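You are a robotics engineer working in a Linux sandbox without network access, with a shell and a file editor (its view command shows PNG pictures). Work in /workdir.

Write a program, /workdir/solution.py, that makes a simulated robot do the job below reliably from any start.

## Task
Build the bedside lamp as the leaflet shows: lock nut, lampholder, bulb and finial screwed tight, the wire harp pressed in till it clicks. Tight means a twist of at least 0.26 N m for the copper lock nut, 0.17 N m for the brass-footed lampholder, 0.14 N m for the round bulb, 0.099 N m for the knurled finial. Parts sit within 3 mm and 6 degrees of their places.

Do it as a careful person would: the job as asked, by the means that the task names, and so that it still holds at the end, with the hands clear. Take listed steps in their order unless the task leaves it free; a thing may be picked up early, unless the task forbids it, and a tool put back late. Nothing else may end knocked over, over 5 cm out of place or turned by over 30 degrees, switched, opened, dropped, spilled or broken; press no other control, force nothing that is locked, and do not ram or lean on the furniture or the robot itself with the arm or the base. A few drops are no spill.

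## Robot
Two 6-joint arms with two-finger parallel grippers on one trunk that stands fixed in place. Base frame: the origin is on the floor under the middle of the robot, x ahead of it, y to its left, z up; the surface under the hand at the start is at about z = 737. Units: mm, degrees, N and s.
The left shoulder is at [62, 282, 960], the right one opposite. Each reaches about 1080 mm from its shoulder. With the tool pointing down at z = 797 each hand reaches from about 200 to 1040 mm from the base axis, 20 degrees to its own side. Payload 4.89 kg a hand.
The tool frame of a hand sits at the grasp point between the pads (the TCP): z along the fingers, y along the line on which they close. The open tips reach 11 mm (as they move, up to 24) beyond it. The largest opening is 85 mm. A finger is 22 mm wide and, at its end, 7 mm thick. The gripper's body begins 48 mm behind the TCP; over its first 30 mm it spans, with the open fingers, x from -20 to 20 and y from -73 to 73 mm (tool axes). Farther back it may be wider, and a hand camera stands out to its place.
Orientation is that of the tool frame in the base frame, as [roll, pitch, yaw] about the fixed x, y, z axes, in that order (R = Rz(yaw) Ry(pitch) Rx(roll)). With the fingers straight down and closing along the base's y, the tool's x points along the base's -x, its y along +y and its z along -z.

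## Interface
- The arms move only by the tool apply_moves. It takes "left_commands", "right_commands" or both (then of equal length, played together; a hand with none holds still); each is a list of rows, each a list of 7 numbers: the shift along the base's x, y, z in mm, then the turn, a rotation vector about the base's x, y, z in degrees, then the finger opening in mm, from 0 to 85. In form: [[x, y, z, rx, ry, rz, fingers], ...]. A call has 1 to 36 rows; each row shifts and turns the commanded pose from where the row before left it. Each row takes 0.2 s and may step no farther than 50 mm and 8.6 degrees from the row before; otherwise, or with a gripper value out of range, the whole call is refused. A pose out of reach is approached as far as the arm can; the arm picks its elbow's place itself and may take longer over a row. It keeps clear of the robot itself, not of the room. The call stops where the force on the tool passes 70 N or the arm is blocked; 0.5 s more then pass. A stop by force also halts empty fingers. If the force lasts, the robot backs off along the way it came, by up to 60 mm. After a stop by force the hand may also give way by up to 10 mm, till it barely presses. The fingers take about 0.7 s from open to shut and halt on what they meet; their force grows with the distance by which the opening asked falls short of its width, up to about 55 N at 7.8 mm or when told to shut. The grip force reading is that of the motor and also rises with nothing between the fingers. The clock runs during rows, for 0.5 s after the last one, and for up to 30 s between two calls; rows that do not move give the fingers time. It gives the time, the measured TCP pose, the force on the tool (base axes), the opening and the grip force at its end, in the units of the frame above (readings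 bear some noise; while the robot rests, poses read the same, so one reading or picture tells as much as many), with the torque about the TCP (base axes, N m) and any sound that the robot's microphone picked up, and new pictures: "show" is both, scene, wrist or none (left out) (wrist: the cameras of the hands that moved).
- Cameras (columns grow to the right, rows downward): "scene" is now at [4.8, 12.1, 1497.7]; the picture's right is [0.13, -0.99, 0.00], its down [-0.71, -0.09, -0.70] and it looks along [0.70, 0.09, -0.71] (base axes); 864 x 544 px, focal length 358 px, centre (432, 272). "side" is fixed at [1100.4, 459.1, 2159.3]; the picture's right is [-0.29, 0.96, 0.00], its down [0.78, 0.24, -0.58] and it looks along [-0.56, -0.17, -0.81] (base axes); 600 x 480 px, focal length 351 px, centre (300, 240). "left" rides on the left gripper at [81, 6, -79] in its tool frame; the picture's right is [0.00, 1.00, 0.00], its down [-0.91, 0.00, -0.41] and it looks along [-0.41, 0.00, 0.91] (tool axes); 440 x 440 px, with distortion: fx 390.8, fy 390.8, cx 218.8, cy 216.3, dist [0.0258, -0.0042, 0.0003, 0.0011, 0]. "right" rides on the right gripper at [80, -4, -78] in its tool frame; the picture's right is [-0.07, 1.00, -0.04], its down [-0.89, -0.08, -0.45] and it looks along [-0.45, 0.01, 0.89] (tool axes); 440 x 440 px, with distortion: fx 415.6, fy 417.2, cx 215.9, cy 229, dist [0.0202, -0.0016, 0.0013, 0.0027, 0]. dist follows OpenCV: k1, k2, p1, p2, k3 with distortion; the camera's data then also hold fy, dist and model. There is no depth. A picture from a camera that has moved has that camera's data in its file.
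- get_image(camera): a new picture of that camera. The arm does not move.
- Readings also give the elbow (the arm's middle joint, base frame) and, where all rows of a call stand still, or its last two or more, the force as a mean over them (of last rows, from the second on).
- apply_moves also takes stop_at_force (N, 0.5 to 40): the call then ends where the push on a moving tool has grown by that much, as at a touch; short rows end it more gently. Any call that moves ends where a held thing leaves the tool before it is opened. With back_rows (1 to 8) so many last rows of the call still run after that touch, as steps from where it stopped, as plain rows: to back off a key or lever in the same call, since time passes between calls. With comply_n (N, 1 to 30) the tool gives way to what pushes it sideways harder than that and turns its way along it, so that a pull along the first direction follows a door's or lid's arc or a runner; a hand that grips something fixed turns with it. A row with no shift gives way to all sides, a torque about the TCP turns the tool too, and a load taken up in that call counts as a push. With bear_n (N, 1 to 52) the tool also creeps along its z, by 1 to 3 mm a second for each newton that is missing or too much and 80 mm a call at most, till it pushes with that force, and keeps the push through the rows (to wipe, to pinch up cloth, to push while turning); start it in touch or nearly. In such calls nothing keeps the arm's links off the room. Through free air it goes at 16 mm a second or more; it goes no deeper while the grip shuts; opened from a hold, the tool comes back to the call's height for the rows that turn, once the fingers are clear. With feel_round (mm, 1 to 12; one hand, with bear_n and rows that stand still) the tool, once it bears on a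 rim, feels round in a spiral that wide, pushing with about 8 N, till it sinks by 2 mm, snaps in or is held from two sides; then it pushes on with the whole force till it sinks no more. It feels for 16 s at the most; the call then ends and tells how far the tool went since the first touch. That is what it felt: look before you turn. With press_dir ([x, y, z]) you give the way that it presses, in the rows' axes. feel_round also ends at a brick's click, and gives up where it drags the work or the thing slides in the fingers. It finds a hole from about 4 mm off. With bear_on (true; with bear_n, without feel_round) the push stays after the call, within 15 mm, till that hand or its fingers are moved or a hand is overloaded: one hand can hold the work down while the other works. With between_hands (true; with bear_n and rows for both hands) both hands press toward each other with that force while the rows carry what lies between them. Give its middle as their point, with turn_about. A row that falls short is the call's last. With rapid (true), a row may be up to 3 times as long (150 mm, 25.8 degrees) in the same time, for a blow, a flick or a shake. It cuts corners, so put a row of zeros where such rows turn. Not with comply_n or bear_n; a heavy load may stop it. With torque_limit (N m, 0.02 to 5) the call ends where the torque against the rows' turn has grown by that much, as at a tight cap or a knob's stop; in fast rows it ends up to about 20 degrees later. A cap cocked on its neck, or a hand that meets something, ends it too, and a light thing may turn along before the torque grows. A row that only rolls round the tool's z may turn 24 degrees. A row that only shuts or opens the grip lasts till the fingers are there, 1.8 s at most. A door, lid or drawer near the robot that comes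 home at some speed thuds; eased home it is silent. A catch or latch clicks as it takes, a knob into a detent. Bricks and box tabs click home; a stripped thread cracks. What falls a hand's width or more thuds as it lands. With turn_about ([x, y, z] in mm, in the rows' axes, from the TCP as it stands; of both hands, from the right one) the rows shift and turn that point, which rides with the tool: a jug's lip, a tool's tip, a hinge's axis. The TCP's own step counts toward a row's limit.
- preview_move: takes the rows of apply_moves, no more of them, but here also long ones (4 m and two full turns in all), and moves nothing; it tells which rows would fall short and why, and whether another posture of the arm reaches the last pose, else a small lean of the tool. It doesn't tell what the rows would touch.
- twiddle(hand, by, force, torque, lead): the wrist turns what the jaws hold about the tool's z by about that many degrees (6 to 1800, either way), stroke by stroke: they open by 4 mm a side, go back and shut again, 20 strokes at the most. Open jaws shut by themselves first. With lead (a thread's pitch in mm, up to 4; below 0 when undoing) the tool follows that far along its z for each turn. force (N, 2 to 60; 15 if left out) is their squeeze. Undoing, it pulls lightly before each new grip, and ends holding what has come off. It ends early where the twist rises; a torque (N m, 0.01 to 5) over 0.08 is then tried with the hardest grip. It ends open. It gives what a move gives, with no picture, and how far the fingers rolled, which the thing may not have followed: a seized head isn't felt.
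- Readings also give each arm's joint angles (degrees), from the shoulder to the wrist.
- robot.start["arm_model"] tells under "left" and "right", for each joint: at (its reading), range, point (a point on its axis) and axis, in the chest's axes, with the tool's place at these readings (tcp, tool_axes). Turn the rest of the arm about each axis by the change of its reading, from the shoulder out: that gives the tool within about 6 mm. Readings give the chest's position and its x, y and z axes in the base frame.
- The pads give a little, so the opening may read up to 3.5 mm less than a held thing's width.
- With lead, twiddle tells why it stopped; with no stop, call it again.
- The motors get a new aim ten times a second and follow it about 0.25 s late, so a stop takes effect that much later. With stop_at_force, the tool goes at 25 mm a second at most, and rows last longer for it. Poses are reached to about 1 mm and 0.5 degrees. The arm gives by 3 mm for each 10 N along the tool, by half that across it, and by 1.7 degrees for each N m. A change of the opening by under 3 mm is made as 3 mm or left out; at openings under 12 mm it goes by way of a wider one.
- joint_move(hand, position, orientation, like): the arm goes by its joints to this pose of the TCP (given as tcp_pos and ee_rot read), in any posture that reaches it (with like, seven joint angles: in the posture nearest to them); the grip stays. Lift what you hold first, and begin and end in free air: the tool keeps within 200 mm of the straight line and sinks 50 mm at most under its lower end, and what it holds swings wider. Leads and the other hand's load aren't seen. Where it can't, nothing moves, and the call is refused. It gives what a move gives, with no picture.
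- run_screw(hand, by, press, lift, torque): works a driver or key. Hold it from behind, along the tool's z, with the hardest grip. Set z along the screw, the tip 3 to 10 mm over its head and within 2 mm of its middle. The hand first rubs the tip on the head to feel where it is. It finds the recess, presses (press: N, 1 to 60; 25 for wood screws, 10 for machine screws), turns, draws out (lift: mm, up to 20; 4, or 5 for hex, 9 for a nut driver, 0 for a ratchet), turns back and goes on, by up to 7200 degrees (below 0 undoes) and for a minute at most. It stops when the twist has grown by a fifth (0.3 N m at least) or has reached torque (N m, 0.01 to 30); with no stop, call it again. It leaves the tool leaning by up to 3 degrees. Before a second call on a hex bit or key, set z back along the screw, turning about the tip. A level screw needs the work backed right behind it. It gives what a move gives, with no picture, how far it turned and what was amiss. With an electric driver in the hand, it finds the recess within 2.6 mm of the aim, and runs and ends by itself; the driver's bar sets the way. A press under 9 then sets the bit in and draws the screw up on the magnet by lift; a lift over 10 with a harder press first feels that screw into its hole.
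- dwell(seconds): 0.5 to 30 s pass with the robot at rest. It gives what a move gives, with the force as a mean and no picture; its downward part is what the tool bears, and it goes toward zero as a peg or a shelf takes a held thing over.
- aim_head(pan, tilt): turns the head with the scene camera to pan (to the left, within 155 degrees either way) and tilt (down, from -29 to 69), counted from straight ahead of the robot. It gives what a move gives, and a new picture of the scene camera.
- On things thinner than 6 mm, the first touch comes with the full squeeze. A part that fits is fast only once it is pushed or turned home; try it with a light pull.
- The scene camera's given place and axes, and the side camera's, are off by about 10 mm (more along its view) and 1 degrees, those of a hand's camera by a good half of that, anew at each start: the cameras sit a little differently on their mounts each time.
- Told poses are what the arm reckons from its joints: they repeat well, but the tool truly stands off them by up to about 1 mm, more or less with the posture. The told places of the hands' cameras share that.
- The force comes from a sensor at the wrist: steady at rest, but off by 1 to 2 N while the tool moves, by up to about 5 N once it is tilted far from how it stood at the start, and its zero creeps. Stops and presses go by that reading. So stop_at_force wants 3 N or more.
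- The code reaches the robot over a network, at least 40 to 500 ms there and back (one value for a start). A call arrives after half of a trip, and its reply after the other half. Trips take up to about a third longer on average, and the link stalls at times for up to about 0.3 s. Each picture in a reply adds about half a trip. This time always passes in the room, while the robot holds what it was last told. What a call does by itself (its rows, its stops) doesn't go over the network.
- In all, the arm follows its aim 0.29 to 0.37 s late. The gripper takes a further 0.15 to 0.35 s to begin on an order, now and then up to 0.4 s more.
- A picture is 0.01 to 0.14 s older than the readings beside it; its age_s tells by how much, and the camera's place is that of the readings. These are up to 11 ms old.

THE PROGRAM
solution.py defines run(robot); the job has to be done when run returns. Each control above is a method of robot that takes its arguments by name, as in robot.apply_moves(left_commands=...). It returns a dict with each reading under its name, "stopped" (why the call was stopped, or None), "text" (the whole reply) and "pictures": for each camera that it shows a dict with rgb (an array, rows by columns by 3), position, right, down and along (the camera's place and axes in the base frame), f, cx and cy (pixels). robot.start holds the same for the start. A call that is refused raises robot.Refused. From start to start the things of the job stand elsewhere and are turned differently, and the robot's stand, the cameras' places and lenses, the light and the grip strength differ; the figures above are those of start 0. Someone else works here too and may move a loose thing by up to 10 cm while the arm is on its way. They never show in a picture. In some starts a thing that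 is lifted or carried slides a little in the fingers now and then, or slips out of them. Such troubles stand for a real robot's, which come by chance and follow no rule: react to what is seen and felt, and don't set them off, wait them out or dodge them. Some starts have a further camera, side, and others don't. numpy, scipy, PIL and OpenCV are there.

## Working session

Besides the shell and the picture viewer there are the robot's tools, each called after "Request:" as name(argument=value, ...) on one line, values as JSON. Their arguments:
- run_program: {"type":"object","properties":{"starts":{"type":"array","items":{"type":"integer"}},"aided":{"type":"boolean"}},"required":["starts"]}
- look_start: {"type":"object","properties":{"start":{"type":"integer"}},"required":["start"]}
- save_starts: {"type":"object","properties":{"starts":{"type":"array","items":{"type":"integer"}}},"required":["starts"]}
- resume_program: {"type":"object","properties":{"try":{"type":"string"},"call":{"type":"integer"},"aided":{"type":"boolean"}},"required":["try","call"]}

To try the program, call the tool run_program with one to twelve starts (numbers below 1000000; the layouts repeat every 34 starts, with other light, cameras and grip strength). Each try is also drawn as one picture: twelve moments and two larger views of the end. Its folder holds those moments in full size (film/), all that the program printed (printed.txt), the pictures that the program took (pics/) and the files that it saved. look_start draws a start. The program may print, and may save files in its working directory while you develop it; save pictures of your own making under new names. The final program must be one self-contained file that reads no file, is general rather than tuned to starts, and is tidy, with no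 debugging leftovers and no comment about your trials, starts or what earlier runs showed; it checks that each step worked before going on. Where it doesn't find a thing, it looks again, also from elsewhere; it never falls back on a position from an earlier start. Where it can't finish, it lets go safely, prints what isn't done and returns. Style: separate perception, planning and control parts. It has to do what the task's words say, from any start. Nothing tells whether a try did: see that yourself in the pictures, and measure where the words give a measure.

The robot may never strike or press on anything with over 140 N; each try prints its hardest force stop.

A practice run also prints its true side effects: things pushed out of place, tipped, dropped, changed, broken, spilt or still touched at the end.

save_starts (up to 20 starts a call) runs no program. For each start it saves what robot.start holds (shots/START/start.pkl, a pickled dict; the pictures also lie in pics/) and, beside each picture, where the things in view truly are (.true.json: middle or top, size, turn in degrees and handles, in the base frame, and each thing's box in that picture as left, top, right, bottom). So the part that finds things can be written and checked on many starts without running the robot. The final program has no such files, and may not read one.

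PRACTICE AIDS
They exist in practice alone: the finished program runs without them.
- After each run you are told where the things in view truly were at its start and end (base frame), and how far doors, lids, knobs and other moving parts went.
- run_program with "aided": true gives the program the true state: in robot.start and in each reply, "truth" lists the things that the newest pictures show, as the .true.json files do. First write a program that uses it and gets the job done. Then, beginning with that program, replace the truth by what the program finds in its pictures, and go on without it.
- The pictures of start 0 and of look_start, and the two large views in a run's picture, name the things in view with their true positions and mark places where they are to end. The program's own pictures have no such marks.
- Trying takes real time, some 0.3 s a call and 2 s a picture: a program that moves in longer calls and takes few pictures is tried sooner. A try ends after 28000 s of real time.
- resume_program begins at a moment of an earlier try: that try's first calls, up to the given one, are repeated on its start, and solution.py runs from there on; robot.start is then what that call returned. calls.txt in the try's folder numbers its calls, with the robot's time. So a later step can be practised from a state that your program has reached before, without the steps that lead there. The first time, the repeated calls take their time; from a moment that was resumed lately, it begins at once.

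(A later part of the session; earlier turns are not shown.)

```bash
cd /workdir; cat src/10_models.py
```

```text
# ======================================================================================
# Models: the parts
# ======================================================================================

GRAIN = 2.5  # spacing of the sample points on a shape

# How each material looks beside the grey mat: log(red / green), log(blue / green), log(brightness).
MATERIALS = {
    'brass': (0.18, -0.56, -0.2), 'maple': (0.12, -0.28, 0.05), 'walnut': (0.24, -0.18, -0.62),
    'copper': (0.42, -0.31, -0.25), 'teal': (-0.52, 0.08, -0.45), 'linen': (0.04, -0.1, 0.0),
    'beech': (0.2, -0.28, -0.05), 'white': (0.0, 0.01, 0.45), 'steel': (0.0, -0.01, 0.15),
    'black': (-0.01, 0.04, -0.95),
}
MATERIAL_NAMES = [*MATERIALS, 'hole']


def _shares(size):
    count = max(1, int(np.ceil(size / GRAIN)))
    return (np.arange(count) + 0.5) / count


def lathe(profile, material, pose=Pose(), sides=32, stretch=(1, 1, 1), rounded=False):
    """Edge and surface samples of a turned solid.

    The profile is a closed loop of (radius, height[, material from here on]) that runs out
    along the bottom, up the outside and back along the top; the closing piece is the bore.
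    A line shows where a material is named, and at corners that aren't rounded. An edge sample holds its
    place, its span, the normals of its two faces and whether it is a line; a surface sample its place,
    area vector and material.
    """
    ring = np.array([heading((k + 0.5) * 360 / sides) for k in range(sides)])
    grid = pose(np.array([(ring * v[0] + Z * v[1]) * stretch for v in profile]))
    above = np.roll(grid, -1, 0)
    beside, opposite = np.roll(grid, -1, 1), np.roll(above, -1, 1)
    areas = np.cross(opposite - grid, above - beside) / 2
    normals = unit(areas)
    paints = list(itertools.accumulate(profile, lambda last, v: v[2] if len(v) > 2 else last, initial=material))[1:]
    paints[-1] = 'hole'
    edges, skin = [], []
    bore = len(profile) - 1
    for i in range(len(profile)):
        rim = (beside[i], normals[min(i, bore - 1)], normals[max(i - 1, 0)], len(profile[i]) > 2 or i in (0, bore))
        rib = (above[i], normals[i], np.roll(normals[i], 1, 0), False)
        for end, first, second, seam in (rim, rib) if i < bore else (rim,):
            span = end - grid[i]
            sharp = (seam | ((first * second).sum(1) < 0.72)) & (i == 0 or not rounded)
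            shares = _shares(length(span).max())
            edges += [np.c_[grid[i] + s * span, span / len(shares), first, second, sharp] for s in shares if span.any()]
        across = max(length(beside[i] - grid[i]).max(), length(opposite[i] - above[i]).max())
        cells = list(itertools.product(_shares(length(above[i] - grid[i]).max()), _shares(across)))
        for a, b in cells if across else ():
            points = (1 - a) * ((1 - b) * grid[i] + b * beside[i]) + a * ((1 - b) * above[i] + b * opposite[i])
            skin.append(np.c_[points, areas[i] / len(cells), np.full(sides, MATERIAL_NAMES.index(paints[i]))])
    return np.vstack(edges), np.vstack(skin)


def tube(bore, radius, low, high, material, pose=Pose(), **options):
    return lathe([(bore, low), (radius, low), (radius, high), (bore, high)], material, pose, **options)


def box(low, high, material):
    half = (np.array(high) - low) / 2
    middle = Pose((half + low) * [1, 1, 0])
    return tube(0, 2 ** 0.5, low[2], high[2], material, middle, sides=4, stretch=(half[0], half[1], 1))


def wire(points, radius, material):
    points = np.array(points, float)
    pieces = []
        edges, skin = tube(0, radius, 0, length(b - a), material, Pose(a, swing(Z, b - a)), sides=10)
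        pieces.append((edges[abs(unit(edges[:, 3:6]) @ unit(b - a)) > 0.9], skin))
    return pieces


def arc(radius, centre, low, high, count=10):
    """Profile points of a sphere between two heights."""
    angles = np.linspace(*np.arcsin((np.array([low, high]) - centre) / radius), count)
    return [(round(radius * np.cos(a), 3), centre + radius * np.sin(a)) for a in angles]


class Shape:
    """Solids joined into one body, at the kit's nominal size."""

    def __init__(self, *solids):
        self.edges = np.vstack([edges for edges, _ in solids])
        self.skin = skin = np.vstack([skin for _, skin in solids])
        self.points = skin[:, :3]
        outside = length(skin[:, 3:6]) * (skin[:, 6] < len(MATERIALS))
        self.spots = skin[np.sort(np.random.default_rng(0).choice(len(skin), 400, p=outside / outside.sum()))]
        self.middle = (self.edges[:, :3].min(0) + self.edges[:, :3].max(0)) / 2
        self.height = self.edges[:, 2].max()
        self.reach = length(self.points - self.middle).max()

    def solid(self, pose=Pose()):
        """The shape as one solid of a larger body."""
        edges, skin = self.edges.copy(), self.skin.copy()
        for table, width in ((edges, 12), (skin, 6)):
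            table[:, :width] = (table[:, :width].reshape(-1, 3) @ pose.R.T).reshape(-1, width)
            table[:, :3] += pose.p
        return edges, skin


BORE = 5.45
FOOT_RADIUS, FOOT_HEIGHT, ROD_RADIUS, ROD_TOP = 62, 22, 4.9, 189.5
SADDLE_SEAT, SOCKET_X, SOCKET_TOP = 162, 36, 16
HARP_HUB, HARP_TOP = 124.5, 135
SHADE_HUB = 92
GLOBE_RADIUS, GLOBE_CENTRE, CAP_RADIUS, CAP_PITCH = 22.6, 47.8, 6.5, 2.8

FOOT = Shape(lathe([(0, 0), (FOOT_RADIUS, 0), (FOOT_RADIUS, 11), (48, 18), (25, FOOT_HEIGHT),
                    (ROD_RADIUS, FOOT_HEIGHT, 'brass'), (ROD_RADIUS, ROD_TOP), (0, ROD_TOP)], 'walnut', sides=48))
CUP = Shape(lathe([(BORE, 0), (28, 0), (28, 7.6), (20, 10), (11, 12), (BORE, 12)], 'brass'))
BARREL = Shape(lathe([(BORE, 0), (19.2, 0), (24, 7.4), (24, 20.6), (19.2, 28), (BORE, 28)], 'maple'))
RING = Shape(lathe([(BORE, 0), (14.3, 0), (14.3, 7.2), (13.6, 8), (BORE, 8)], 'brass'))
BALL = Shape(lathe([(BORE, 0), *arc(26.1, 22, 0, 44), (BORE, 44)], 'teal'))
CONE = Shape(lathe([(BORE, 0), (21, 0), (21, 8.7), (11.9, 26), (BORE, 26)], 'walnut'))
SLEEVE = Shape(tube(BORE, 10, 0, 14, 'black'))
NUT = Shape(tube(5.15, 11.4, 0, 10, 'copper'))
SADDLE = Shape(tube(BORE, 10.4, 0, 9, 'steel'), box((8, -6.3, 0), (42.2, 6.3, 2.8), 'steel'),
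               box((-42.2, -6.3, 0), (-8, 6.3, 2.8), 'steel'),
               *(tube(2.55, 6.3, 2.8, SOCKET_TOP, 'steel', Pose(X * x), sides=20) for x in (-SOCKET_X, SOCKET_X)))
HOLDER = Shape(lathe([(5.1, 0), (12.5, 0), (15.5, 4), (15.5, 9, 'white'), (15.5, 42), (7.5, 42)], 'brass'))
BULB = Shape(lathe([(0, 0), (3, 0), (CAP_RADIUS, 3.2), (CAP_RADIUS, 16.5), (8.9, 21), (8.9, 26.2, 'white'),
                    *arc(GLOBE_RADIUS, GLOBE_CENTRE, 30, 70, 13), (0, 70.4)], 'steel'))
FINIAL = Shape(lathe([(3.1, 0), (9, 0), (9, 8.5), (3.8, 12.3), (6.8, 16.8), (6.8, 19.8), (0, 27.7)], 'brass',
                     sides=20, rounded=True))
HARP_BOW = ((SOCKET_X, 0), (35.7, 26), (42, 64), (34.9, 97.7), (29.2, 104.9), (9, 119.3))
HARP = Shape(tube(0, 9, 115.3, HARP_HUB, 'brass', sides=20), tube(0, 2.8, HARP_HUB, HARP_TOP, 'brass', sides=12),
             *(piece for side in (-1, 1) for piece in wire([(side * x, 0, z) for x, z in HARP_BOW], 1.9, 'brass')))
BLOCK = Shape(box((-82, -18, 0), (82, 18, 31), 'beech'))
SHADE = Shape(lathe([(72, 0), (74, 0), (74, 5.5, 'linen'), (50, 89, 'teal'), (49.6, 96), (46.7, 96)], 'teal', sides=48),
              tube(3.65, 11, SHADE_HUB - 3, SHADE_HUB, 'brass', sides=20),
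              *(piece for yaw in (0, 120, 240)
                for piece in wire([heading(yaw) * r + Z * (SHADE_HUB - 1) for r in (11, 48)], 1.9, 'brass')))
HARP_IN_BLOCK = (-30.5, 0, 4)
LEAFLET_LENGTH = 350

# The work place, measured from the block that is screwed to it: x away from the robot, y to its left.
MAT = np.array([(-283, -123), (95, 525)])
OWN_BENCH = np.array([(-305, -290), (260, 580)])


def neighbours_height(x, y):
    """How high the things of the neighbouring work places may stand: a rack, and leaflets that lean back."""
    left, right = np.clip(1.75 * (x + 70), 0, 310) * (y > 598), np.clip(1.75 * (x - 60), 0, 310) * (y < -265)
    return np.maximum(left + right, 135 * (((y > 582) & (x < -90)) | (y > 620) | (y < -480)))


@dataclass(eq=False)
class Hold:
    """A round stretch of a part on which the pads can bear: its width and the ends of its axis."""
    width: float
    ends: np.ndarray
    cost: float = 0


def waist(width, low, high, x=0, cost=0):
    return Hold(width, np.array([(x, 0, low), (x, 0, high)]), cost)


@dataclass(eq=False)
class Kind:
    """A kind of part. Its own z is up on the finished lamp."""
    name: str
    shape: Shape
    holds: list = field(default_factory=lambda: [waist(0, 0, 0)])
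    squeeze: float = 85  # by how much less than its width the fingers are asked to close
    rests: tuple = (0,)  # tilts in which it is laid out
    fallen: tuple = ()  # further tilts in which it may come to rest
    period: int = 0  # turn about z after which it looks the same; 0 if round
    reversible: bool = False  # the same either way up
    rolls: tuple = ()  # if it is a sphere: the tilts worth trying
    stands: bool = True  # whether it can be stood up on the table
    perches: bool = False  # sits so loosely on its thread that it is started before it is let go
    most_lean: float = 100  # of the hand that sets it on the lamp
    contrast: float = 1  # how well its edges stand out from the mat


KINDS = {kind.name: kind for kind in (
    Kind('foot', FOOT, [waist(10, 172, 189)]),
    Kind('block', BLOCK, period=180),
    Kind('cup', CUP, [waist(54, 0, 7.6)], fallen=(90, 162, 180)),
    Kind('barrel', BARREL, [waist(46, 7.4, 20.6)], fallen=(90,), reversible=True),
    Kind('ring', RING, [waist(28.5, 0, 8)], fallen=(90,), reversible=True),
    Kind('ball', BALL, [waist(50, 18, 26)], fallen=(45, 90), reversible=True, rolls=(0, 30, 45, 60, 75, 90)),
    Kind('cone', CONE, [waist(40, 0, 8.7)], fallen=(90, 118, 180)),
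    Kind('sleeve', SLEEVE, [waist(19, 0, 14)], fallen=(90,), reversible=True, contrast=0.65),
    Kind('saddle', SADDLE, [waist(20, 0, 9), *(waist(12.6, 0, SOCKET_TOP, x, 40) for x in (-SOCKET_X, SOCKET_X))],
         fallen=(90, 180), period=180, contrast=0.55),
    Kind('nut', NUT, [waist(23, 0, 10)], fallen=(90,), reversible=True),
    Kind('lampholder', HOLDER, [waist(31, 20, 40)], rests=(90,), fallen=(0, 180), perches=True, most_lean=3),
    Kind('bulb', BULB, [waist(45, GLOBE_CENTRE - 4, GLOBE_CENTRE + 4)], squeeze=5, rests=(70, 107),
         rolls=(70, *range(113, 40, -6)), stands=False),
    Kind('harp', HARP, [waist(18, 115.3, HARP_HUB), waist(5.6, HARP_HUB, HARP_TOP, cost=25)], fallen=(86,), period=180,
         stands=False),
    Kind('shade', SHADE, [Hold(4, np.outer((19, 35), heading(yaw)) + Z * (SHADE_HUB - 1)) for yaw in (0, 120, 240)],
         period=120, most_lean=12),
    Kind('finial', FINIAL, [waist(17.8, 0, 8.5)], squeeze=5, rests=(100,), fallen=(0,), perches=True, most_lean=3,
         contrast=0.8),
)}


@dataclass
class Thread:
    pitch: float
    travel: float  # from where the part rests when it is set on, down to its seat
    tight: float  # the twist that the task asks for
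    nudge: float = 1.5  # the step of the last turns
    lean: float = 1.5  # how far the hand's aim is lowered during them


@dataclass
class Step:
    """One panel of the leaflet. Heights are those of the part's underside over the table."""
    kind: Kind
    seat: float
    entry: float = ROD_TOP  # where it first meets what it goes on
    thread: Thread = None

    @property
    def landing(self):
        return self.seat + (self.thread.travel if self.thread else 0)


STEPS = [Step(KINDS[name], *rest) for name, *rest in (
    ('cup', 22), ('barrel', 34), ('ring', 62), ('ball', 70), ('ring', 114), ('cone', 122), ('sleeve', 148),
    ('saddle', SADDLE_SEAT),
    ('nut', 171, ROD_TOP, Thread(1.0, 7.2, 0.26, nudge=3.5, lean=6)),
    ('lampholder', 182.8, ROD_TOP, Thread(1.0, 4.4, 0.17)),
    ('bulb', 206.6, 225, Thread(CAP_PITCH, 7.8, 0.14)),
    ('harp', 165.4, SADDLE_SEAT + SOCKET_TOP),
    ('shade', 202.4, 213),
    ('finial', 293.4, 300.5, Thread(1.0, 6.5, 0.099)),
)]


class Thing:
    """A part of some kind, at a pose and a scale."""

    def __init__(self, kind, pose, scale):
        self.kind, self.shape, self.pose, self.scale = kind, kind.shape, pose, scale
        self.middle = self.place(self.shape.middle)
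        self.handle = self.place(kind.holds[0].ends.mean(0))
        self.reach = self.shape.reach * scale

    def place(self, points):
        return self.pose(np.asarray(points) * self.scale)

    @cached_property
    def points(self):
        return self.place(self.shape.points)

    @cached_property
    def footprint(self):
        return cv2.convexHull(self.points[:, :2].astype('f'))

    @property
    def tilt(self):
        return angle_between(self.pose.axis, Z)

    @property
    def lying(self):
        return abs(self.pose.axis[2]) < 0.95

    @property
    def rolled(self):
        """Whether it is a sphere with its cap or bore to the side, so that little shows how it is turned."""
        return bool(self.kind.rolls) and self.lying

    def at(self, pose):
        return Thing(self.kind, pose, self.scale)

    def resting(self, spot):
        """The thing with its middle over the spot and its lowest point at the spot's height."""
        low = self.place(self.shape.edges[:, :3])[:, 2].min()
        return self.at(self.pose.shifted(spot - np.r_[self.middle[:2], low]))

    def flipped(self):
        return self.at(self.pose.turned(turn(self.pose.R[:, 0] * 180), self.middle))


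# ======================================================================================
# Models: the robot
# ======================================================================================

SIDES = {'left': 1, 'right': -1}
WIDE_OPEN = 85
PAD_HALF, PAD_LENGTH, PAD_THICK = 11, 37, 7
ARM_BASE = np.array([60.0, 420.0, 960.0])  # of the left arm; the right one is its mirror image
UPPER_ARM, FOREARM, WRIST_SIDE, WRIST_LINK, HAND_LENGTH = 425, 392, 134, 100, 242
JOINT_RANGE = np.array([(-60, 80), (-40, 105), (14, 150), (20, 215), (22, 142), (-172, 172)])  # as far as used
HAND_SPHERES = np.array([(0, 0, -5, 45), (0, 0, -60, 72), (0, 0, -110, 62), (0, 0, -180, 52), (82, 0, -95, 34)])
HAND_CAMERA = np.array([80, 0, -77])
HAND_GAZE = np.array([-0.37, 0, 0.93])  # the middle of what the camera sees beside the fingers
LINK_RADIUS = 50


def fingertip(opening):
    """How far beyond the tool's centre point the fingers reach."""
    return -33 + np.sqrt(57 ** 2 - (opening / 2 - 6) ** 2)


def finger_boxes(opening):
    """Opposite corners of the pads, of their backs and of the last joints."""
    tip, half = fingertip(opening), opening / 2
    return [((-x, side * half, tip - far), (x, side * (half + thick), tip - near))
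            for x, thick, near, far in ((PAD_HALF, PAD_THICK, 0, PAD_LENGTH), (PAD_HALF, 14, 7, 45), (19, 30, 40, 55))
            for side in (-1, 1)]


def box_points(boxes, spacing):
    """Points on the faces of boxes."""
    points = []
    for corners in boxes:
        lines = [np.linspace(a, b, int(abs(b - a) / spacing) + 2) for a, b in zip(*corners)]
        grid = np.stack(np.meshgrid(*lines), -1).reshape(-1, 3)
        points.append(grid[((grid == corners[0]) | (grid == corners[1])).any(1)])
    return np.vstack(points)


HAND_POINTS = np.vstack([
    [38 * heading(yaw) - Z * back for yaw in range(0, 360, 12) for back in range(96, 225, 9)],  # the body
    box_points([((-20, -26, -62), (20, 26, -48)), ((-20, -38, -78), (20, 38, -62)),
                ((-31, -42, -100), (31, 42, -78)),  # the palm
                ((-58, -20, -120), (-30, 20, -81)), ((36, -12, -140), (80, 12, -108)),  # the plug and the bracket
                ((64, -21, -112), (88, 21, -74)), ((80, -21, -112), (101, 21, -80))], 9)])  # the camera


@lru_cache(maxsize=None)
def finger_points(opening):
    """Points on the fingers and on the outer links that drive them."""
    boxes, tip = finger_boxes(opening), fingertip(opening)
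    crank = np.radians(33) - np.arcsin((opening / 2 - 6) / 57)
    knuckle = (37 + 32 * np.cos(crank), -82 + 32 * np.sin(crank))
    links = np.vstack([np.linspace((opening / 2 + 31, tip - 47), knuckle, 8), np.linspace(knuckle, (42, -98), 5)])
    return np.vstack([box_points(boxes[:4], 4), box_points(boxes[4:], 7),
                      [(x, side * y, z) for y, z in links for side in (-1, 1) for x in (-14, -7, 0, 7, 14)]])


@dataclass
class Posture:
    joints: np.ndarray
    links: np.ndarray  # centres of the spheres that hold the forearm and the wrist
    tool: Pose

    @property
    def spheres(self):
        return np.vstack([np.c_[self.links, np.full(len(self.links), LINK_RADIUS)],
                          np.c_[self.tool(HAND_SPHERES[:, :3]), HAND_SPHERES[:, 3]]])


def shoulder(hand):
    return ARM_BASE * [1, SIDES[hand], 1]


def posture(hand, tool, slack=0):
    """The arm's elbow-up posture for a tool pose, or None if that is out of the joints' range."""
    mirror = np.array([1, SIDES[hand], 1])
    z, x = tool.axis * mirror, tool.R[:, 0] * mirror
    wrist = tool.p * mirror - HAND_LENGTH * z - ARM_BASE
    swivel = bearing(wrist) + np.degrees(np.arcsin(min(WRIST_SIDE / length(wrist[:2]), 1)))
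    out, side = heading(swivel), heading(swivel + 90)
    pitch = np.arctan2(-z[2], z @ out)
    link = np.sin(pitch) * out + np.cos(pitch) * Z
    ahead, up = (wrist - WRIST_LINK * link) @ out, wrist[2] - WRIST_LINK * link[2]
    bend = np.arccos(np.clip((ahead ** 2 + up ** 2 - UPPER_ARM ** 2 - FOREARM ** 2) / (2 * UPPER_ARM * FOREARM), -1, 1))
    lift = np.arctan2(ahead, up) - np.arctan2(FOREARM * np.sin(bend), UPPER_ARM + FOREARM * np.cos(bend))
    roll = np.arctan2(np.linalg.det([link, x, z]), -link @ x)
    joints = np.r_[-swivel, np.degrees([lift, bend, lift + bend + np.pi / 2 - pitch, np.arccos(-z @ side), roll])]
    if (joints < JOINT_RANGE[:, 0] - slack).any() or (joints > JOINT_RANGE[:, 1] + slack).any():
        return None
    elbow, end = UPPER_ARM * (np.sin(lift) * out + np.cos(lift) * Z), ahead * out + up * Z
    links = [end + (elbow - end) * share for share in (1, 0.8, 0.6, 0.4, 0.2, 0)]
    links += [end - side * WRIST_SIDE / 2, wrist - 115 * link, wrist - 50 * link, wrist - 15 * z]
    return Posture(joints, (np.array(links) + ARM_BASE) * mirror, tool)
```

```bash
cd /workdir; grep -n "^def \|^class \|^    def " src/20_perception.py | head -90; sed -n '/^class Freedom/,/^def calibrate/p' src/20_perception.py | head -230
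```

```text
14:class Camera:
17:    def __init__(self):
22:class View:
27:    def __init__(self, picture, camera, tool, opening, load=None):
41:    def pose(self):
45:    def colour(self):
48:    def from_tool(self):
54:    def _slopes(self):
65:    def tones(self):
73:    def _beside_fingers(self, opening):
80:    def project(self, points):
90:    def rays(self, pixels):
96:    def on_level(self, pixels, height):
102:    def shows(self, pixels):
107:    def frames(self, thing):
114:def sample(image, pixels):
120:class Cover:
123:    def __init__(self, thing, view):
133:    def _cells(self, pixels):
136:    def hides(self, pixels, depth, own=False):
140:def in_sight(thing, view, points, covers):
149:def facing_edges(thing, view):
157:def facing_skin(thing, view):
165:class Outline:
168:    def __init__(self, thing, view, covers=()):
174:    def follow(self, thing):
181:    def on_sphere(self, thing):
186:    def slopes(self, offsets):
193:    def support(self):
198:    def weakest_support(self):
203:    def gaps(self, reach):
215:    def pull(self):
222:def extent(outlines):
227:class Freedom:
236:class Sight:
239:    def __init__(self, views, others=()):
242:    def of(self, thing):
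255:    def fit(self, thing, freedom, reaches=(4, 2.5, 1.5)):
280:    def evidence(self, thing):
293:    def hue(self, thing):
298:    def outlines(self, thing):
302:    def backing(self, thing, expected=0):
307:    def detail(self, thing):
311:    def ribbing(self, bulb):
327:    def track(self, thing, freedom, good=0.4, tries=10):
345:    def score(self, thing):
351:def robust_step(slopes, gaps, weights, tolerance, moved):
360:def calibrate(camera, views):
379:    def crossing(error):
400:def hues(colour):
405:def balance(camera, views):
414:def agreement(seen, paints):
425:def resting_axes(kind, tilts):
434:def evenly(weights, count):
439:class Scanner:
445:    def __init__(self, view):
460:    def blank(self, thing):
468:    def tiles(self, kind):
476:    def guesses(self, kind, scene, tilts):
488:    def match(self, thing):
513:def resting_freedom(thing):
520:def roll_evidence(sight, thing):
524:def best_roll(sight, thing, table):
529:    def merit(guess):
532:    def rolled(yaw, tilt):
545:class Search:
548:    def __init__(self, views, known):
554:    def claim(self, thing):
559:    def find(self, kind, scene, tilts, freedom=None, hints=()):
580:def gather(guesses, within):
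597:def harp_in(block, sight):
606:def find_leaflet(spots, table):
628:def adjust(camera, views, things, known):
657:def overlap(a, b):
666:class Scene:
669:    def __init__(self):
679:    def things(self, *without):
683:    def bench(self):
687:    def may_hold_parts(self, point, margin=0):
697:    def swap(self, old, new):
700:    def refine(self, by_camera):
713:    def on_lamp(self, kind, height, yaw=0.0):
718:    def lamp_with(self, kind, height, axes):
727:def sight_resting(sight, thing):
736:def comes_to_rest(thing, table):
744:def find_on_lamp(sight, scene, step, felt):
757:def sits_right(scene, step, part, home=False):
763:def centre_on_lamp(sight, scene, part):
771:def locate_lamp(sight, lamp):
776:def turn_to_saddle(sight, lamp):
class Freedom:
    """How far a fit may be expected to move a thing: mm along and degrees about three axes."""
    shift: tuple
    turn: tuple = (0, 0, 0)
    scale: float = 0.0
    axes: np.ndarray = field(default_factory=lambda: np.eye(3))
    pivot: np.ndarray = None


class Sight:
    """Views together with the known things that may hide something in them."""

    def __init__(self, views, others=()):
        self.views, self.others, self._covers = list(views), list(others), {}

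    def of(self, thing):
        """The views that may show the thing, each with the covers that may lie before it."""
        for view in self.views:
            if view.frames(thing):
                eye = view.pose.p
                ray = unit(thing.middle - eye)
                before = [other for other in self.others
                          if length(np.cross(other.middle - eye, ray)) < other.reach + thing.reach]
                for other in before:
                    if (view, other) not in self._covers:
                        self._covers[view, other] = Cover(other, view)
                yield view, view.covers + [self._covers[view, other] for other in before]

    def fit(self, thing, freedom, reaches=(4, 2.5, 1.5)):
        """The thing moved so that its outline lies on the edges of the pictures."""
        spread = np.r_[freedom.shift, np.radians(freedom.turn), freedom.scale]
        pivot = thing.middle if freedom.pivot is None else freedom.pivot
        moved = np.zeros(7)
        for reach in reaches:
            outlines = self.outlines(thing)
            for _ in range(2 if outlines else 0):
                rows = []
                for outline in outlines:
                    outline.follow(thing)
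                    gaps, trust = outline.gaps(reach)
                    pull = outline.pull()
                    levers = np.where(outline.on_sphere(thing)[:, None], thing.handle, outline.points) - pivot
                    rows.append(np.c_[pull @ freedom.axes, np.cross(levers, pull) @ freedom.axes,
                                      ((outline.points - thing.pose.p) * pull).sum(1), gaps, trust * outline.weights])
                rows = np.vstack(rows)
                step = robust_step(rows[:, :7] * spread, rows[:, 7], rows[:, 8] / 8, reach / 2.5, moved)
                moved += step
                step = step * spread
                shift = freedom.axes @ step[:3]
                pose = thing.pose.turned(turn(freedom.axes @ np.degrees(step[3:6])), pivot).shifted(shift)
                thing, pivot = Thing(thing.kind, pose, thing.scale * (1 + step[6])), pivot + shift
        return thing

    def evidence(self, thing):
        """For each view: how much of the thing is in sight, how well edges agree, how well colours agree."""
        rows = []
        for view, covers in self.of(thing):
            outline = Outline(thing, view, covers)
            points, areas, paints = facing_skin(thing, view)
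            pixels, seen = in_sight(thing, view, points, covers)
            if len(outline.points) > 5 and seen.sum() > 3:
                colours = agreement(sample(view.tones, pixels[seen]), paints[seen])
                rows.append(((areas[seen].sum() / areas.sum()) ** 2, outline.weakest_support(),
                             np.average(colours, weights=areas[seen])))
        return np.array(rows).reshape(-1, 3)

    def hue(self, thing):
        """How well the colours agree on as much of the thing as is in sight, up to 1."""
        shares, _, colours = self.evidence(thing).T
        return shares @ colours / (shares.sum() + 1e-9)

    def outlines(self, thing):
        outlines = [Outline(thing, view, covers) for view, covers in self.of(thing)]
        return [outline for outline in outlines if len(outline.points) > 5]

    def backing(self, thing, expected=0):
        """How well the pictures bear out the thing's outline, up to 1: what is in sight, or so many pixels at least."""
        outlines = self.outlines(thing)
        return sum(o.weights @ o.support() for o in outlines) / (max(extent(outlines), expected) + 30)

    def detail(self, thing):
        """The evidence for a sphere's cap or bore: above 0 if their edges show, below if they should but don't."""
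        return sum((o.weights * ~o.on_sphere(thing)) @ (o.support() - 0.05) for o in self.outlines(thing)) / 100

    def ribbing(self, bulb):
        """The like evidence for the ribs of the thread on the bulb's cap, in the views that can resolve them."""
        heights, total = np.linspace(2.5, 16.5, 30, endpoint=False), 0
        for view, covers in self.of(bulb):
            facing = bearing(bulb.pose.inverse(view.pose.p))
            lines = np.array([CAP_RADIUS * heading(facing + yaw) + np.outer(heights, Z) for yaw in range(-45, 46, 15)])
            pixels, seen = in_sight(bulb, view, bulb.place(lines.reshape(-1, 3)), covers)
            pixels, seen = pixels.reshape(len(lines), -1, 2), seen.reshape(len(lines), -1)
            span = pixels[:, -1:] - pixels[:, :1]
            slopes = sum(sample(slope, pixels)[..., 0] * unit(span)[..., k] for k, slope in enumerate(view.slopes))
            slopes *= seen / np.hypot(slopes, 1.5)
            waves = 2 * abs(slopes @ np.exp(2j * np.pi * heights / CAP_PITCH)) ** 2 / np.maximum(seen.sum(1), 18)
            regularity = waves.sum() / ((slopes ** 2).sum() + 0.03 * seen.sum() + 1e-9)
            total += seen.mean() * np.clip((length(span).mean() - 18) / 10, 0, 1) * (regularity - 0.1)
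        return total

    def track(self, thing, freedom, good=0.4, tries=10):
        """Like fit, but also from other starts within the freedom until a fit is good; with its backing.

        A fit gains nothing by turning faint edges out of sight.
        """
        expected = extent(self.outlines(thing))
        fitted = self.fit(thing, freedom)
        merit, best = self.backing(fitted, expected) + 0.02, fitted
        chance = np.random.default_rng(0).normal(size=(tries, 6)) * np.r_[freedom.shift, freedom.turn]
        for jump in [np.zeros(6), *chance]:
            pivot = thing.middle if freedom.pivot is None else freedom.pivot
            start = thing.pose.turned(turn(freedom.axes @ jump[3:]), pivot).shifted(freedom.axes @ jump[:3])
            fitted = self.fit(thing.at(start), freedom, (12, 6, 3, 1.5))
            merit, best = max((merit, best), (self.backing(fitted, expected), fitted), key=first)
            if merit > good:
                break
        return self.backing(best), best

    def score(self, thing):
        """How sure it is that the thing is there, from 0 to about 0.9."""
        shares, edges, colours = self.evidence(thing).T
        return shares @ (np.maximum(edges, 0) * (0.25 + 0.75 * colours)) / (shares.sum() + 0.15) / thing.kind.contrast


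def robust_step(slopes, gaps, weights, tolerance, moved):
    """Least squares that discounts stray gaps, with a unit prior on the sum of all steps."""
    step = np.zeros(slopes.shape[1])
    for width in (3 * tolerance, 1.5 * tolerance, tolerance, tolerance):
        weighted = slopes.T * (weights / (1 + ((gaps - slopes @ step) / width) ** 2) ** 2)
        step = np.linalg.solve(weighted @ slopes + np.eye(len(step)), weighted @ gaps - moved)
    return step


def calibrate(camera, views):
```

```bash
cd /workdir; sed -n '/^class Scene/,$p' src/20_perception.py
```

```text
class Scene:
    """What is known of the table: the loose parts, the lamp as far as it is built and the fixtures."""

    def __init__(self):
        self.table, self.scale = 737, 0.975  # first guesses, till they are measured
        self.leaflet = self.block = self.lamp = None
        self.loose = []
        self.mistaken = []  # finds that a close look did not bear out
        self.fumbled = []  # tool poses at which a grasp has failed
        self.surroundings = None  # height map of what stands beside the kit
        self.site = None  # where the lamp is about to be moved
        self.waiting_arm = None  # posture of an arm that holds something aside

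    def things(self, *without):
        return [thing for thing in (self.leaflet, self.block, self.lamp, *self.loose) if thing and thing not in without]

    @property
    def bench(self):
        """The frame of the work place."""
        return Pose(self.block.pose.p, turn(Z * wrap(bearing(self.block.pose.R[:, 1]), 180)))

    def may_hold_parts(self, point, margin=0):
        """Whether the point is on this kit's part of the bench and not behind its leaflet."""
        across, _, before = self.leaflet.pose.inverse(point) if self.leaflet else (0, 0, 0)
        if before < -margin - 15 and abs(across) < self.leaflet.reach / 2:
            return False
        if not self.block:
            return abs(across) < 470 + margin and 420 - margin < point[0] < 1150 + margin
        place = self.bench.inverse(point)[:2]
        return (place > OWN_BENCH[0] - margin).all() and (place < OWN_BENCH[1] + margin).all()

    def swap(self, old, new):
        self.loose = [thing for thing in self.loose if thing is not old] + ([new] if new else [])

    def refine(self, by_camera):
        """Settles the cameras' mounts, the table's height and the kit's scale, and fits everything anew."""
        standing = [self.lamp] + [thing for thing in self.loose if not thing.lying and thing.kind.period != 180]
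        table, scale = np.mean([adjust(camera, views, standing, self.things()) for camera, views in by_camera.items()], 0)
        views = [view for own in by_camera.values() for view in own]

        def anew(thing):
            start = Thing(thing.kind, thing.pose.shifted(Z * (table - self.table)), scale / APPARENT_SCALE)
            return Sight(views, self.things(thing)).fit(start, resting_freedom(thing))

        self.lamp, self.block, *self.loose = [anew(thing) for thing in (self.lamp, self.block, *self.loose)]
        self.table, self.scale = table, scale / APPARENT_SCALE

    def on_lamp(self, kind, height, yaw=0.0):
        """A part of this kind on the lamp's axis, at a nominal height."""
        place = np.r_[self.lamp.pose.p[:2], self.lamp.pose.p[2] + height * self.scale]
        return Thing(kind, Pose(place, self.lamp.pose.R @ turn(Z * yaw)), self.scale)

    def lamp_with(self, kind, height, axes):
        """The lamp with one more part. The first part that isn't round gives the lamp its heading."""
        lamp = self.lamp
        pose = lamp.pose if lamp.kind.period else Pose(lamp.pose.p, turn(Z * bearing(axes[:, 0])))
        part = kind.shape.solid(Pose(Z * height, turn(Z * bearing(pose.R.T @ axes[:, 0]))))
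        return Thing(replace(lamp.kind, shape=Shape(lamp.shape.solid(), part), period=lamp.kind.period or kind.period),
                     pose, lamp.scale)


def sight_resting(sight, thing):
    """The thing as it is seen to rest at about the place expected, or None if it isn't there."""
    freedom = resting_freedom(thing)
    turns = np.minimum(freedom.turn, (1.5, 1.5, 10))
    backing, seen = sight.track(thing, replace(freedom, shift=(6, 6, 0.5), turn=turns))
    rolled_on = thing.rolled and length(seen.handle - thing.handle) > 3
    return seen if backing > BACKED and not rolled_on else None


def comes_to_rest(thing, table):
    """How a part that is let go on the table ends: one that leans a little rocks upright on its lowest point."""
    if thing.tilt > 35:
        return thing
    pose = thing.pose.turned(swing(thing.pose.axis, Z), thing.points[thing.points[:, 2].argmin()])
    return thing.at(Pose(np.r_[pose.p[:2], table], pose.R))


def find_on_lamp(sight, scene, step, felt):
    """The step's part at the height on the lamp that the views bear out best; None if it is neither felt nor seen."""
    kind = step.kind
    heights = np.arange(step.seat, step.entry + 2, 2.0)
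    yaws = {'harp': (0,), 'shade': (30, 90), 'saddle': range(0, 180, 5)}.get(kind.name, (0,))
    guesses = [scene.on_lamp(kind, height, yaw) for height in heights for yaw in yaws]
    part = max(guesses, key=lambda guess: sight.backing(guess) * (0.3 + sight.hue(guess)))
    sway = 3 if kind.name in ('harp', 'shade') else 0.5
    turns = (sway, sway, 8 if kind.period else 0)
    part = sight.fit(part, Freedom((0.7, 0.7, 2), turns, pivot=part.place(Z * part.shape.height)))
    return part if sight.backing(part) > (BACKED / 2 if felt else WELL_BACKED) else None


def sits_right(scene, step, part, home=False):
    """Whether the part is down where it should be once it is set on, or screwed home."""
    place = scene.on_lamp(step.kind, step.seat if home else step.landing)
    return part is not None and part.tilt < 7 and part.pose.p[2] < place.pose.p[2] + 3


def centre_on_lamp(sight, scene, part):
    """The part on the lamp, placed by fitting both together; the lamp's place is updated too."""
    both = scene.lamp_with(part.kind, (part.pose.p[2] - scene.lamp.pose.p[2]) / scene.scale, part.pose.R)
    scene.lamp = scene.lamp.at(locate_lamp(sight, both)[1].pose)
    part = part.at(Pose(np.r_[scene.lamp.pose.p[:2], part.pose.p[2]]))
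    return sight.fit(part, Freedom((0.5, 0.5, 1)))


def locate_lamp(sight, lamp):
    """The lamp fitted to the views, with its backing. It keeps its heading, which most views don't show."""
    return sight.track(lamp, Freedom((4, 4, 0.7)), good=0.3, tries=6)


def turn_to_saddle(sight, lamp):
    """The lamp turned to the heading that its saddle shows, or None if no heading stands out."""
    def turned(yaw):
        return lamp.at(lamp.pose @ Pose(R=turn(Z * yaw)))

    def saddle_on(whole):
        return Thing(KINDS['saddle'], Pose(whole.place(Z * SADDLE_SEAT), whole.pose.R), whole.scale)

    def beside(whole):
        return Sight(sight.views, [*sight.others, whole])

    yaws = np.arange(-90, 90, 3)
    backings = np.array([beside(whole).backing(saddle_on(whole), 300) for whole in map(turned, yaws)])
    yaw = yaws[backings.argmax()]
    saddle = beside(turned(yaw)).fit(saddle_on(turned(yaw)), Freedom((0.7, 0.7, 1), (0, 0, 3)))
    rival = backings[abs(wrap(yaws - yaw, 180)) > 15].max()
    if beside(turned(yaw)).backing(saddle, 300) < max(BACKED, rival + 0.1):
        return None
    return turned(bearing(lamp.pose.R.T @ saddle.pose.R[:, 0]))


def locate_held(views, held):
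    """The pose in the hand of what it holds, with its backing.

    One camera tells little of the distance, so that stays near what was expected unless the thing
    has visibly slid.
    """
    sight = Sight(view.from_tool() for view in views)
    ray = unit((held.handle - sight.views[0].pose.p) * [1, 0, 1])
    axes = np.c_[np.cross(Y, ray), Y, ray]
    sway = 5 if held.kind.rolls or held.kind.period else 0.7
    backing, found = sight.track(held, Freedom((3, 1.2, 2), (sway, 7, sway), 0.005, axes, held.handle))
    slid = (found.handle - held.handle) @ axes
    if abs(slid[0]) < 1.2 and abs(slid[2]) < 3:
        found = found.at(found.pose.shifted(-0.7 * slid[2] * ray))
    return backing, found
```

```bash
cd /workdir; ls runs | tail -30; grep -h -o "heard[^|]*" runs/*/log.txt | sed 's/[0-9.]//g' | sort | uniq -c | sort -rn | head -20; cat dev/hooks.py; sed -n 95,175p dev/dry.py
```

```text
023_start44
023_start45
023_start46
023_start47
023_start48
023_start49
023_start50
023_start51
023_start52
023_start53
023_start54
023_start55
025_start45
025_start47
025_start48
025_start49
025_start50
025_start51
025_start52
025_start53
025_start54
026_start47
026_start48
026_start51
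026_start53
026_start54
026_start56
026_start57
026_start58
026_start59
     17 heard: snap
      7 heard: thud
      3 heard: thud, thud
      1 heard: thud, thud, thud, thud
      1 heard: pop
      1 heard: crash


# ======== development hooks (not part of the final program) ========
import pickle as _pk, traceback as _tb, time as _tm, io as _io, zlib as _zl, base64 as _b64
np.set_printoptions(suppress=True, precision=1, linewidth=200)
_NAMES={'round lamp foot':'foot','brass foot cup':'cup','maple barrel':'barrel','brass ring':'ring','glazed ball':'ball','walnut cone':'cone','black neck sleeve':'sleeve','harp saddle':'saddle','linen shade':'shade','copper lock nut':'nut','brass-footed lampholder':'lampholder','round bulb':'bulb','wire harp':'harp','knurled finial':'finial'}
class _D: n=0; f=None; truth=[]; clock=0; depth=0; looks=[]; job=None
def _log(*a):
    if _D.f is None: _D.f=open('log.txt','w',buffering=1)
    import re
    print(_D.n,f'{_D.clock:.0f}',re.sub(r' *\]',']',re.sub(r'\[ ','[',re.sub(' +',' ',' '.join(map(str,a))))).replace('. ',' ').replace('.]',']'),file=_D.f)
def _fp(p): return f'{p.p} ax{np.round(p.axis*57.3,1)} yaw{bearing(p.R[:,0]):.1f}'
def _cmp(th):
    if th is None: return 'None'
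    s=f'{th.kind.name} mid{th.middle} tilt{th.tilt:.1f} dir{bearing(th.pose.R[:,2 if th.lying else 0]):.0f}'
    c=[t for t in _D.truth if _NAMES.get(t['name'])==th.kind.name]
    if c:
        t=min(c,key=lambda t:length(np.array(t['centre'])-th.middle))
        s+=f" ERR{th.middle-t['centre']} Ttilt{t.get('tilt')} Tyaw{t.get('yaw')}"
    return s
class _Rob:
    def __init__(s,r): s._r=r; s.start=r.start; s.Refused=r.Refused
    def __getattr__(s,name):
        f=getattr(s._r,name)
        def call(**k):
            try: r=f(**k)
            except Exception as e:
                _log('REFUSED',name,e,k); raise
            _D.n+=1; _D.clock=r.get('clock',_D.clock)
            if name=='get_image': _D.truth=r.get('truth') or []
            else:
                hs=[h for h in SIDES if h+'_commands' in k] or [k.get('hand','left')]
                for h in hs:
                    rows=np.array(k.get(h+'_commands',[[0]*7])); o={a:b for a,b in k.items() if 'commands' not in a}
                    x=[l for l in r['text'].splitlines() if any(w in l for w in('heard','reach','short','slid'))]
                    _log(f"    {h[0]}{len(rows):2d} d{rows[:,:6].sum(0)} g{rows[-1,6]} {' '.join(a[:4]+str(b) for a,b in o.items())} -> {np.array(r[h+'_tcp_pos'])} F{np.array(r[h+'_contact_force'])} Tz{r[h+'_wrist_torque'][2]:.2f} w{r[h+'_grip_width']} {r[h+'_gripper_force']}N",('STOP:'+r['stopped'][11:].replace('hand): the ','')[:45]) if r['stopped'] else '',*x)
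            return r
        return call
_STATIC={id(v):('K',k) for k,v in KINDS.items()}
_STATIC.update({id(v):('S',i) for i,v in enumerate(STEPS)})
_STATIC.update({id(v.shape):('H',k) for k,v in KINDS.items()})
_STATIC.update({id(h):('O',(k,i)) for k,v in KINDS.items() for i,h in enumerate(v.holds)})
class _P(_pk.Pickler):
    def persistent_id(s,o):
        if isinstance(o,_Rob): return ('R',0)
        if isinstance(o,type) and globals().get(o.__name__) is o and o.__module__==Pose.__module__: return ('C',o.__name__)
        return _STATIC.get(id(o))
class _U(_pk.Unpickler):
    robot=None
    def persistent_load(s,p):
        t,k=p
        return s.robot if t=='R' else globals()[k] if t=='C' else KINDS[k] if t=='K' else STEPS[k] if t=='S' else KINDS[k].shape if t=='H' else KINDS[k[0]].holds[k[1]]
Thing.__getstate__=lambda s:{k:v for k,v in s.__dict__.items() if k not in('points','footprint')}
def _dumps(o):
    b=_io.BytesIO(); _P(b).dump(o); return _zl.compress(b.getvalue(),1)
def _loads(b,robot=None):
    u=_U(_io.BytesIO(_zl.decompress(b))); u.robot=robot; return u.load()
def _wrap(owner,name,before=None,after=None):
    f=globals().get(name) if owner is None else getattr(owner,name,None)
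    if f is None: return
    def g(*a,**k):
        if before:
            m=before(*a,**k)
            if m is not None: _log('>',name,m)
        t=_tm.process_time()
        try: r=f(*a,**k)
        except Snag as e:
            if not getattr(e,'logged',0): _log('!!SNAG in',name,e); e.logged=1
            raise
        except Exception as e:
            if not getattr(e,'logged',0): _log('!!EXC',_tb.format_exc()); e.logged=1
            raise
        if after: _log('<',name,after(r,*a,**k),f'({_tm.process_time()-t:.1f}s)')
        return r
    if owner is None: globals()[name]=g
    else: setattr(owner,name,g)
def _fg(g): return g and f'{g.hand} {g.thing.kind.name} tool {_fp(g.tool)} lean{g.lean:.0f} cost{g.cost:.0f} held{g.held.pose.p}'
def _fm(m): return m and f'{_fg(m.grasp)} goal {m.goal and _fp(m.goal)}'
def _look(v,arm):
    _D.looks.append(dict(n=_D.n,hand=arm.hand,tool=arm.pose,opening=arm.opening,held=arm.grasp and arm.grasp.held.kind.name!='foot' and arm.grasp.held,truth=_D.truth)); return arm.hand
def _save(job,tag):
    open(f'state{_D.n:04d}_{tag}.pk','wb').write(_dumps(job)); open('looks.pk','wb').write(_dumps(_D.looks))
def _build(job,step):
    _save(job,step.kind.name)
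    if _STOP and step.kind.name==_STOP: raise KeyboardInterrupt
    return f'=========== {step.kind.name}'
def _scene(r,job,*a): return f'table {job.scene.table:.1f} scale {job.scene.scale:.3f}\n'+'\n'.join('        '+_cmp(t) for t in job.scene.things())
def _install():
    _wrap(Arm,'look',None,_look)
    _wrap(Job,'build',_build)
    _wrap(Job,'survey',lambda j:'',_scene)
    _wrap(Job,'take',lambda j,g:_fg(g))
    for n in 'put_on screw_home check_lamp put_back make_room slide_lamp set_down sweep withdraw sight_saddle'.split(): _wrap(Job,n,lambda *a,**k:'')
    _wrap(Job,'confirm',lambda j,d:[t.kind.name for t in d] or None)
    _wrap(Job,'sight_load',None,lambda r,j,arm,v:_cmp(arm.load))
    _wrap(Search,'find',None,lambda r,s,k,*a,**kk:f'{k.name} {r[0]:.2f} {_cmp(r[1])}')
    _wrap(Sight,'track',None,lambda r,s,t,*a,**k:f'{t.kind.name} backing {r[0]:.2f} hue {s.hue(r[1]):.2f} moved{r[1].handle-t.handle} turned{turn_vector(r[1].pose.R@t.pose.R.T)}')
    _wrap(None,'sight_resting',None,lambda r,*a:_cmp(r))
    _wrap(None,'locate_lamp',None,lambda r,s,l:f'{r[0]:.2f} moved{r[1].pose.p-l.pose.p} {_cmp(r[1])}')
    _wrap(None,'turn_to_saddle',None,lambda r,s,l:f"{bearing(l.pose.R[:,0]):.1f} -> {r and round(bearing(r.pose.R[:,0]),1)} true {[t.get('yaw') for t in _D.truth if t['name']=='harp saddle']}")
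    _wrap(None,'find_on_lamp',None,lambda r,s,sc,st,*a:r and f'{s.backing(r):.2f} over seat {r.pose.p[2]-sc.on_lamp(st.kind,st.seat).pose.p[2]:.1f} {_cmp(r)}')
    _wrap(None,'centre_on_lamp',None,lambda r,s,sc,p:f'moved{r.pose.p-p.pose.p} {_cmp(r)}')
    _wrap(None,'plan_part',None,lambda r,*a:_fm(r))
    _wrap(None,'plan_site',None,lambda r,*a:f'{r[0]} {[t.kind.name for t in r[1]]}')
    _wrap(None,'enter',lambda arm,m,d:_fp(m),lambda r,arm,m,d:f'at {arm.load.pose.p-m.p}')
    _wrap(None,'lower',None,lambda r,arm,h,f:f'{r} over {arm.load.pose.p[2]-h:.1f}')
    for n in 'centre_by_touch press_till_click start_thread tighten screw_down'.split(): _wrap(None,n,lambda *a,**k:'',lambda r,*a,**k:r)
def run(robot):
    _install(); rob=_Rob(robot); t0=_tm.time()
    if _STATE:
        _D.n=_CALL; job=_loads(_b64.b64decode(_STATE),rob); fresh=Job(rob)
        for k,v in fresh.__dict__.items(): job.__dict__.setdefault(k,v)
        for k,v in fresh.scene.__dict__.items(): job.scene.__dict__.setdefault(k,v)
        Job.survey=lambda j:None
        for h,arm in job.arms.items():
            for k,v in fresh.arms[h].__dict__.items(): arm.__dict__.setdefault(k,v)
    else: job=Job(rob)
    try: job.run()
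    except KeyboardInterrupt: print('stopped before',_STOP)
    except Exception: _log(_tb.format_exc()); print(_tb.format_exc()[-600:])
    finally:
        _save(job,'end'); print(f'calls {_D.n} clock {_D.clock:.0f} cpu {_tm.process_time():.0f}')
        c=[t for t in W.sc.things() if t.kind.name==kind.name and s.v and not any(k.kind is t.kind and length(k.middle-t.middle)<9 for k in s.known)]
        c.sort(key=lambda t:length(t.middle-hints[0].middle) if hints else 0)
        return (0.5,c[0].at(c[0].pose)) if c else (0,None)
def survey(job):
    job.sweep();sc=job.scene=copy.copy(W.sc);sc.loose=[t.at(t.pose) for t in sc.loose];job.confirm([t for t in sc.loose if t.kind.name in('bulb','finial','saddle')])
def screw(arm,g,th,*a):
    arm.set_fingers(g.width+7);arm.roll(-ROLL_LIMIT-arm.wound,23);arm.shift(-Z*(th.travel-1));arm.roll(2*ROLL_LIMIT,23);W.on=W.on.at(W.on.pose.shifted(-Z*th.travel));return 0.5
def wrapm(cls,name,pre):
    f=getattr(cls,name)
    def g(*a,**k): pre(*a,**k);return f(*a,**k)
    setattr(cls,name,g)
def on_take(job,g):
    W.out.append(f'{g.hand[0].upper()}{g.lean:.0f}'+('['+g.thing.kind.name[:3]+']')*(g.thing.kind is not job.steps[0].kind)+'~'*bool(g.nudges)+(f'({g.cost:.0f})' if g.cost>75 else ''))
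    t=true(g.thing)
    if W.mode=='m' and t and t.kind.name!='harp' and W.rng.random()<0.15:
        n=scatter(W.sc,t,100,W.rng);note('<mv>')
        if t is W.sc.lamp: W.sc.lamp=n
        else: W.sc.swap(t,n)
def on_build(job,st):
    if W.step is not st:
        W.out.append('|'+st.kind.name[:3]);W.step=st
        if W.on: W.sc.lamp=job.scene.lamp.at(job.scene.lamp.pose);W.on=None
S.Sight=lambda *a:type("S",(),dict(outlines=lambda s,t:0))();S.extent=lambda o:999;S.Search=Srch;Arm.look=lambda s:1;Job.survey=survey
S.sight_resting=lambda s,t:(lambda x:x and t.at(x.pose))(true(t))
S.turn_to_saddle=lambda s,l:l;S.harp_in=lambda b,s:(0,None);S.locate_lamp=lambda s,l:(0.6,l) if true(l) else (0,l);S.locate_held=lambda v,h:(0.6,h);S.centre_on_lamp=lambda s,sc,p:p;S.find_on_lamp=lambda *a:W.on
_lw=S.lower;S.lower=lambda *a:_lw(*a) or True;S.start_thread=lambda arm,m,t:arm.feel(arm.grasp.tool_for(m));S.press_till_click=lambda arm,h,f:arm.feel(arm.aim.shifted(-Z*8)) or True;S.screw_down=screw
wrapm(Arm,'close_on',lambda a,g:setattr(W,'grasp',g));wrapm(Job,'take',on_take);wrapm(Job,'build',on_build)
def one(a):
    W.mode,s=a;W.sc=scene_of(s);W.rng=np.random.default_rng(s+7);W.out=[];W.grasp=W.on=W.step=None;W.slips=0;t0=time.process_time();r=Rob();W.job=Job(r)
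    S.print=lambda x:W.out.append('{'+x[6:-1].replace('the ','')+'}') if not x.startswith('The ') else None
    try: W.job.run()
    except Exception: W.out.append(traceback.format_exc()[-500:])
    txt=' '.join(W.out)
    import re
    if not os.environ.get('V'): txt=re.sub(r'\|\w+ [LR]\d+( [LR]\d+)? *(?=\||$)','',txt)
    return f"{s} {'FAIL' if W.job.steps else 'ok'} {r.clock:.0f}s/{time.process_time()-t0:.0f} {txt}"
if __name__=='__main__':
    seeds=[x for a in sys.argv[2:] for x in (range(*map(int,a.split(':'))) if ':' in a else [int(a)])]
    with Pool(2) as p:
        for r in p.imap(one,[(sys.argv[1],s) for s in seeds]): print(r[:int(os.environ.get('C',420))],flush=True)
```

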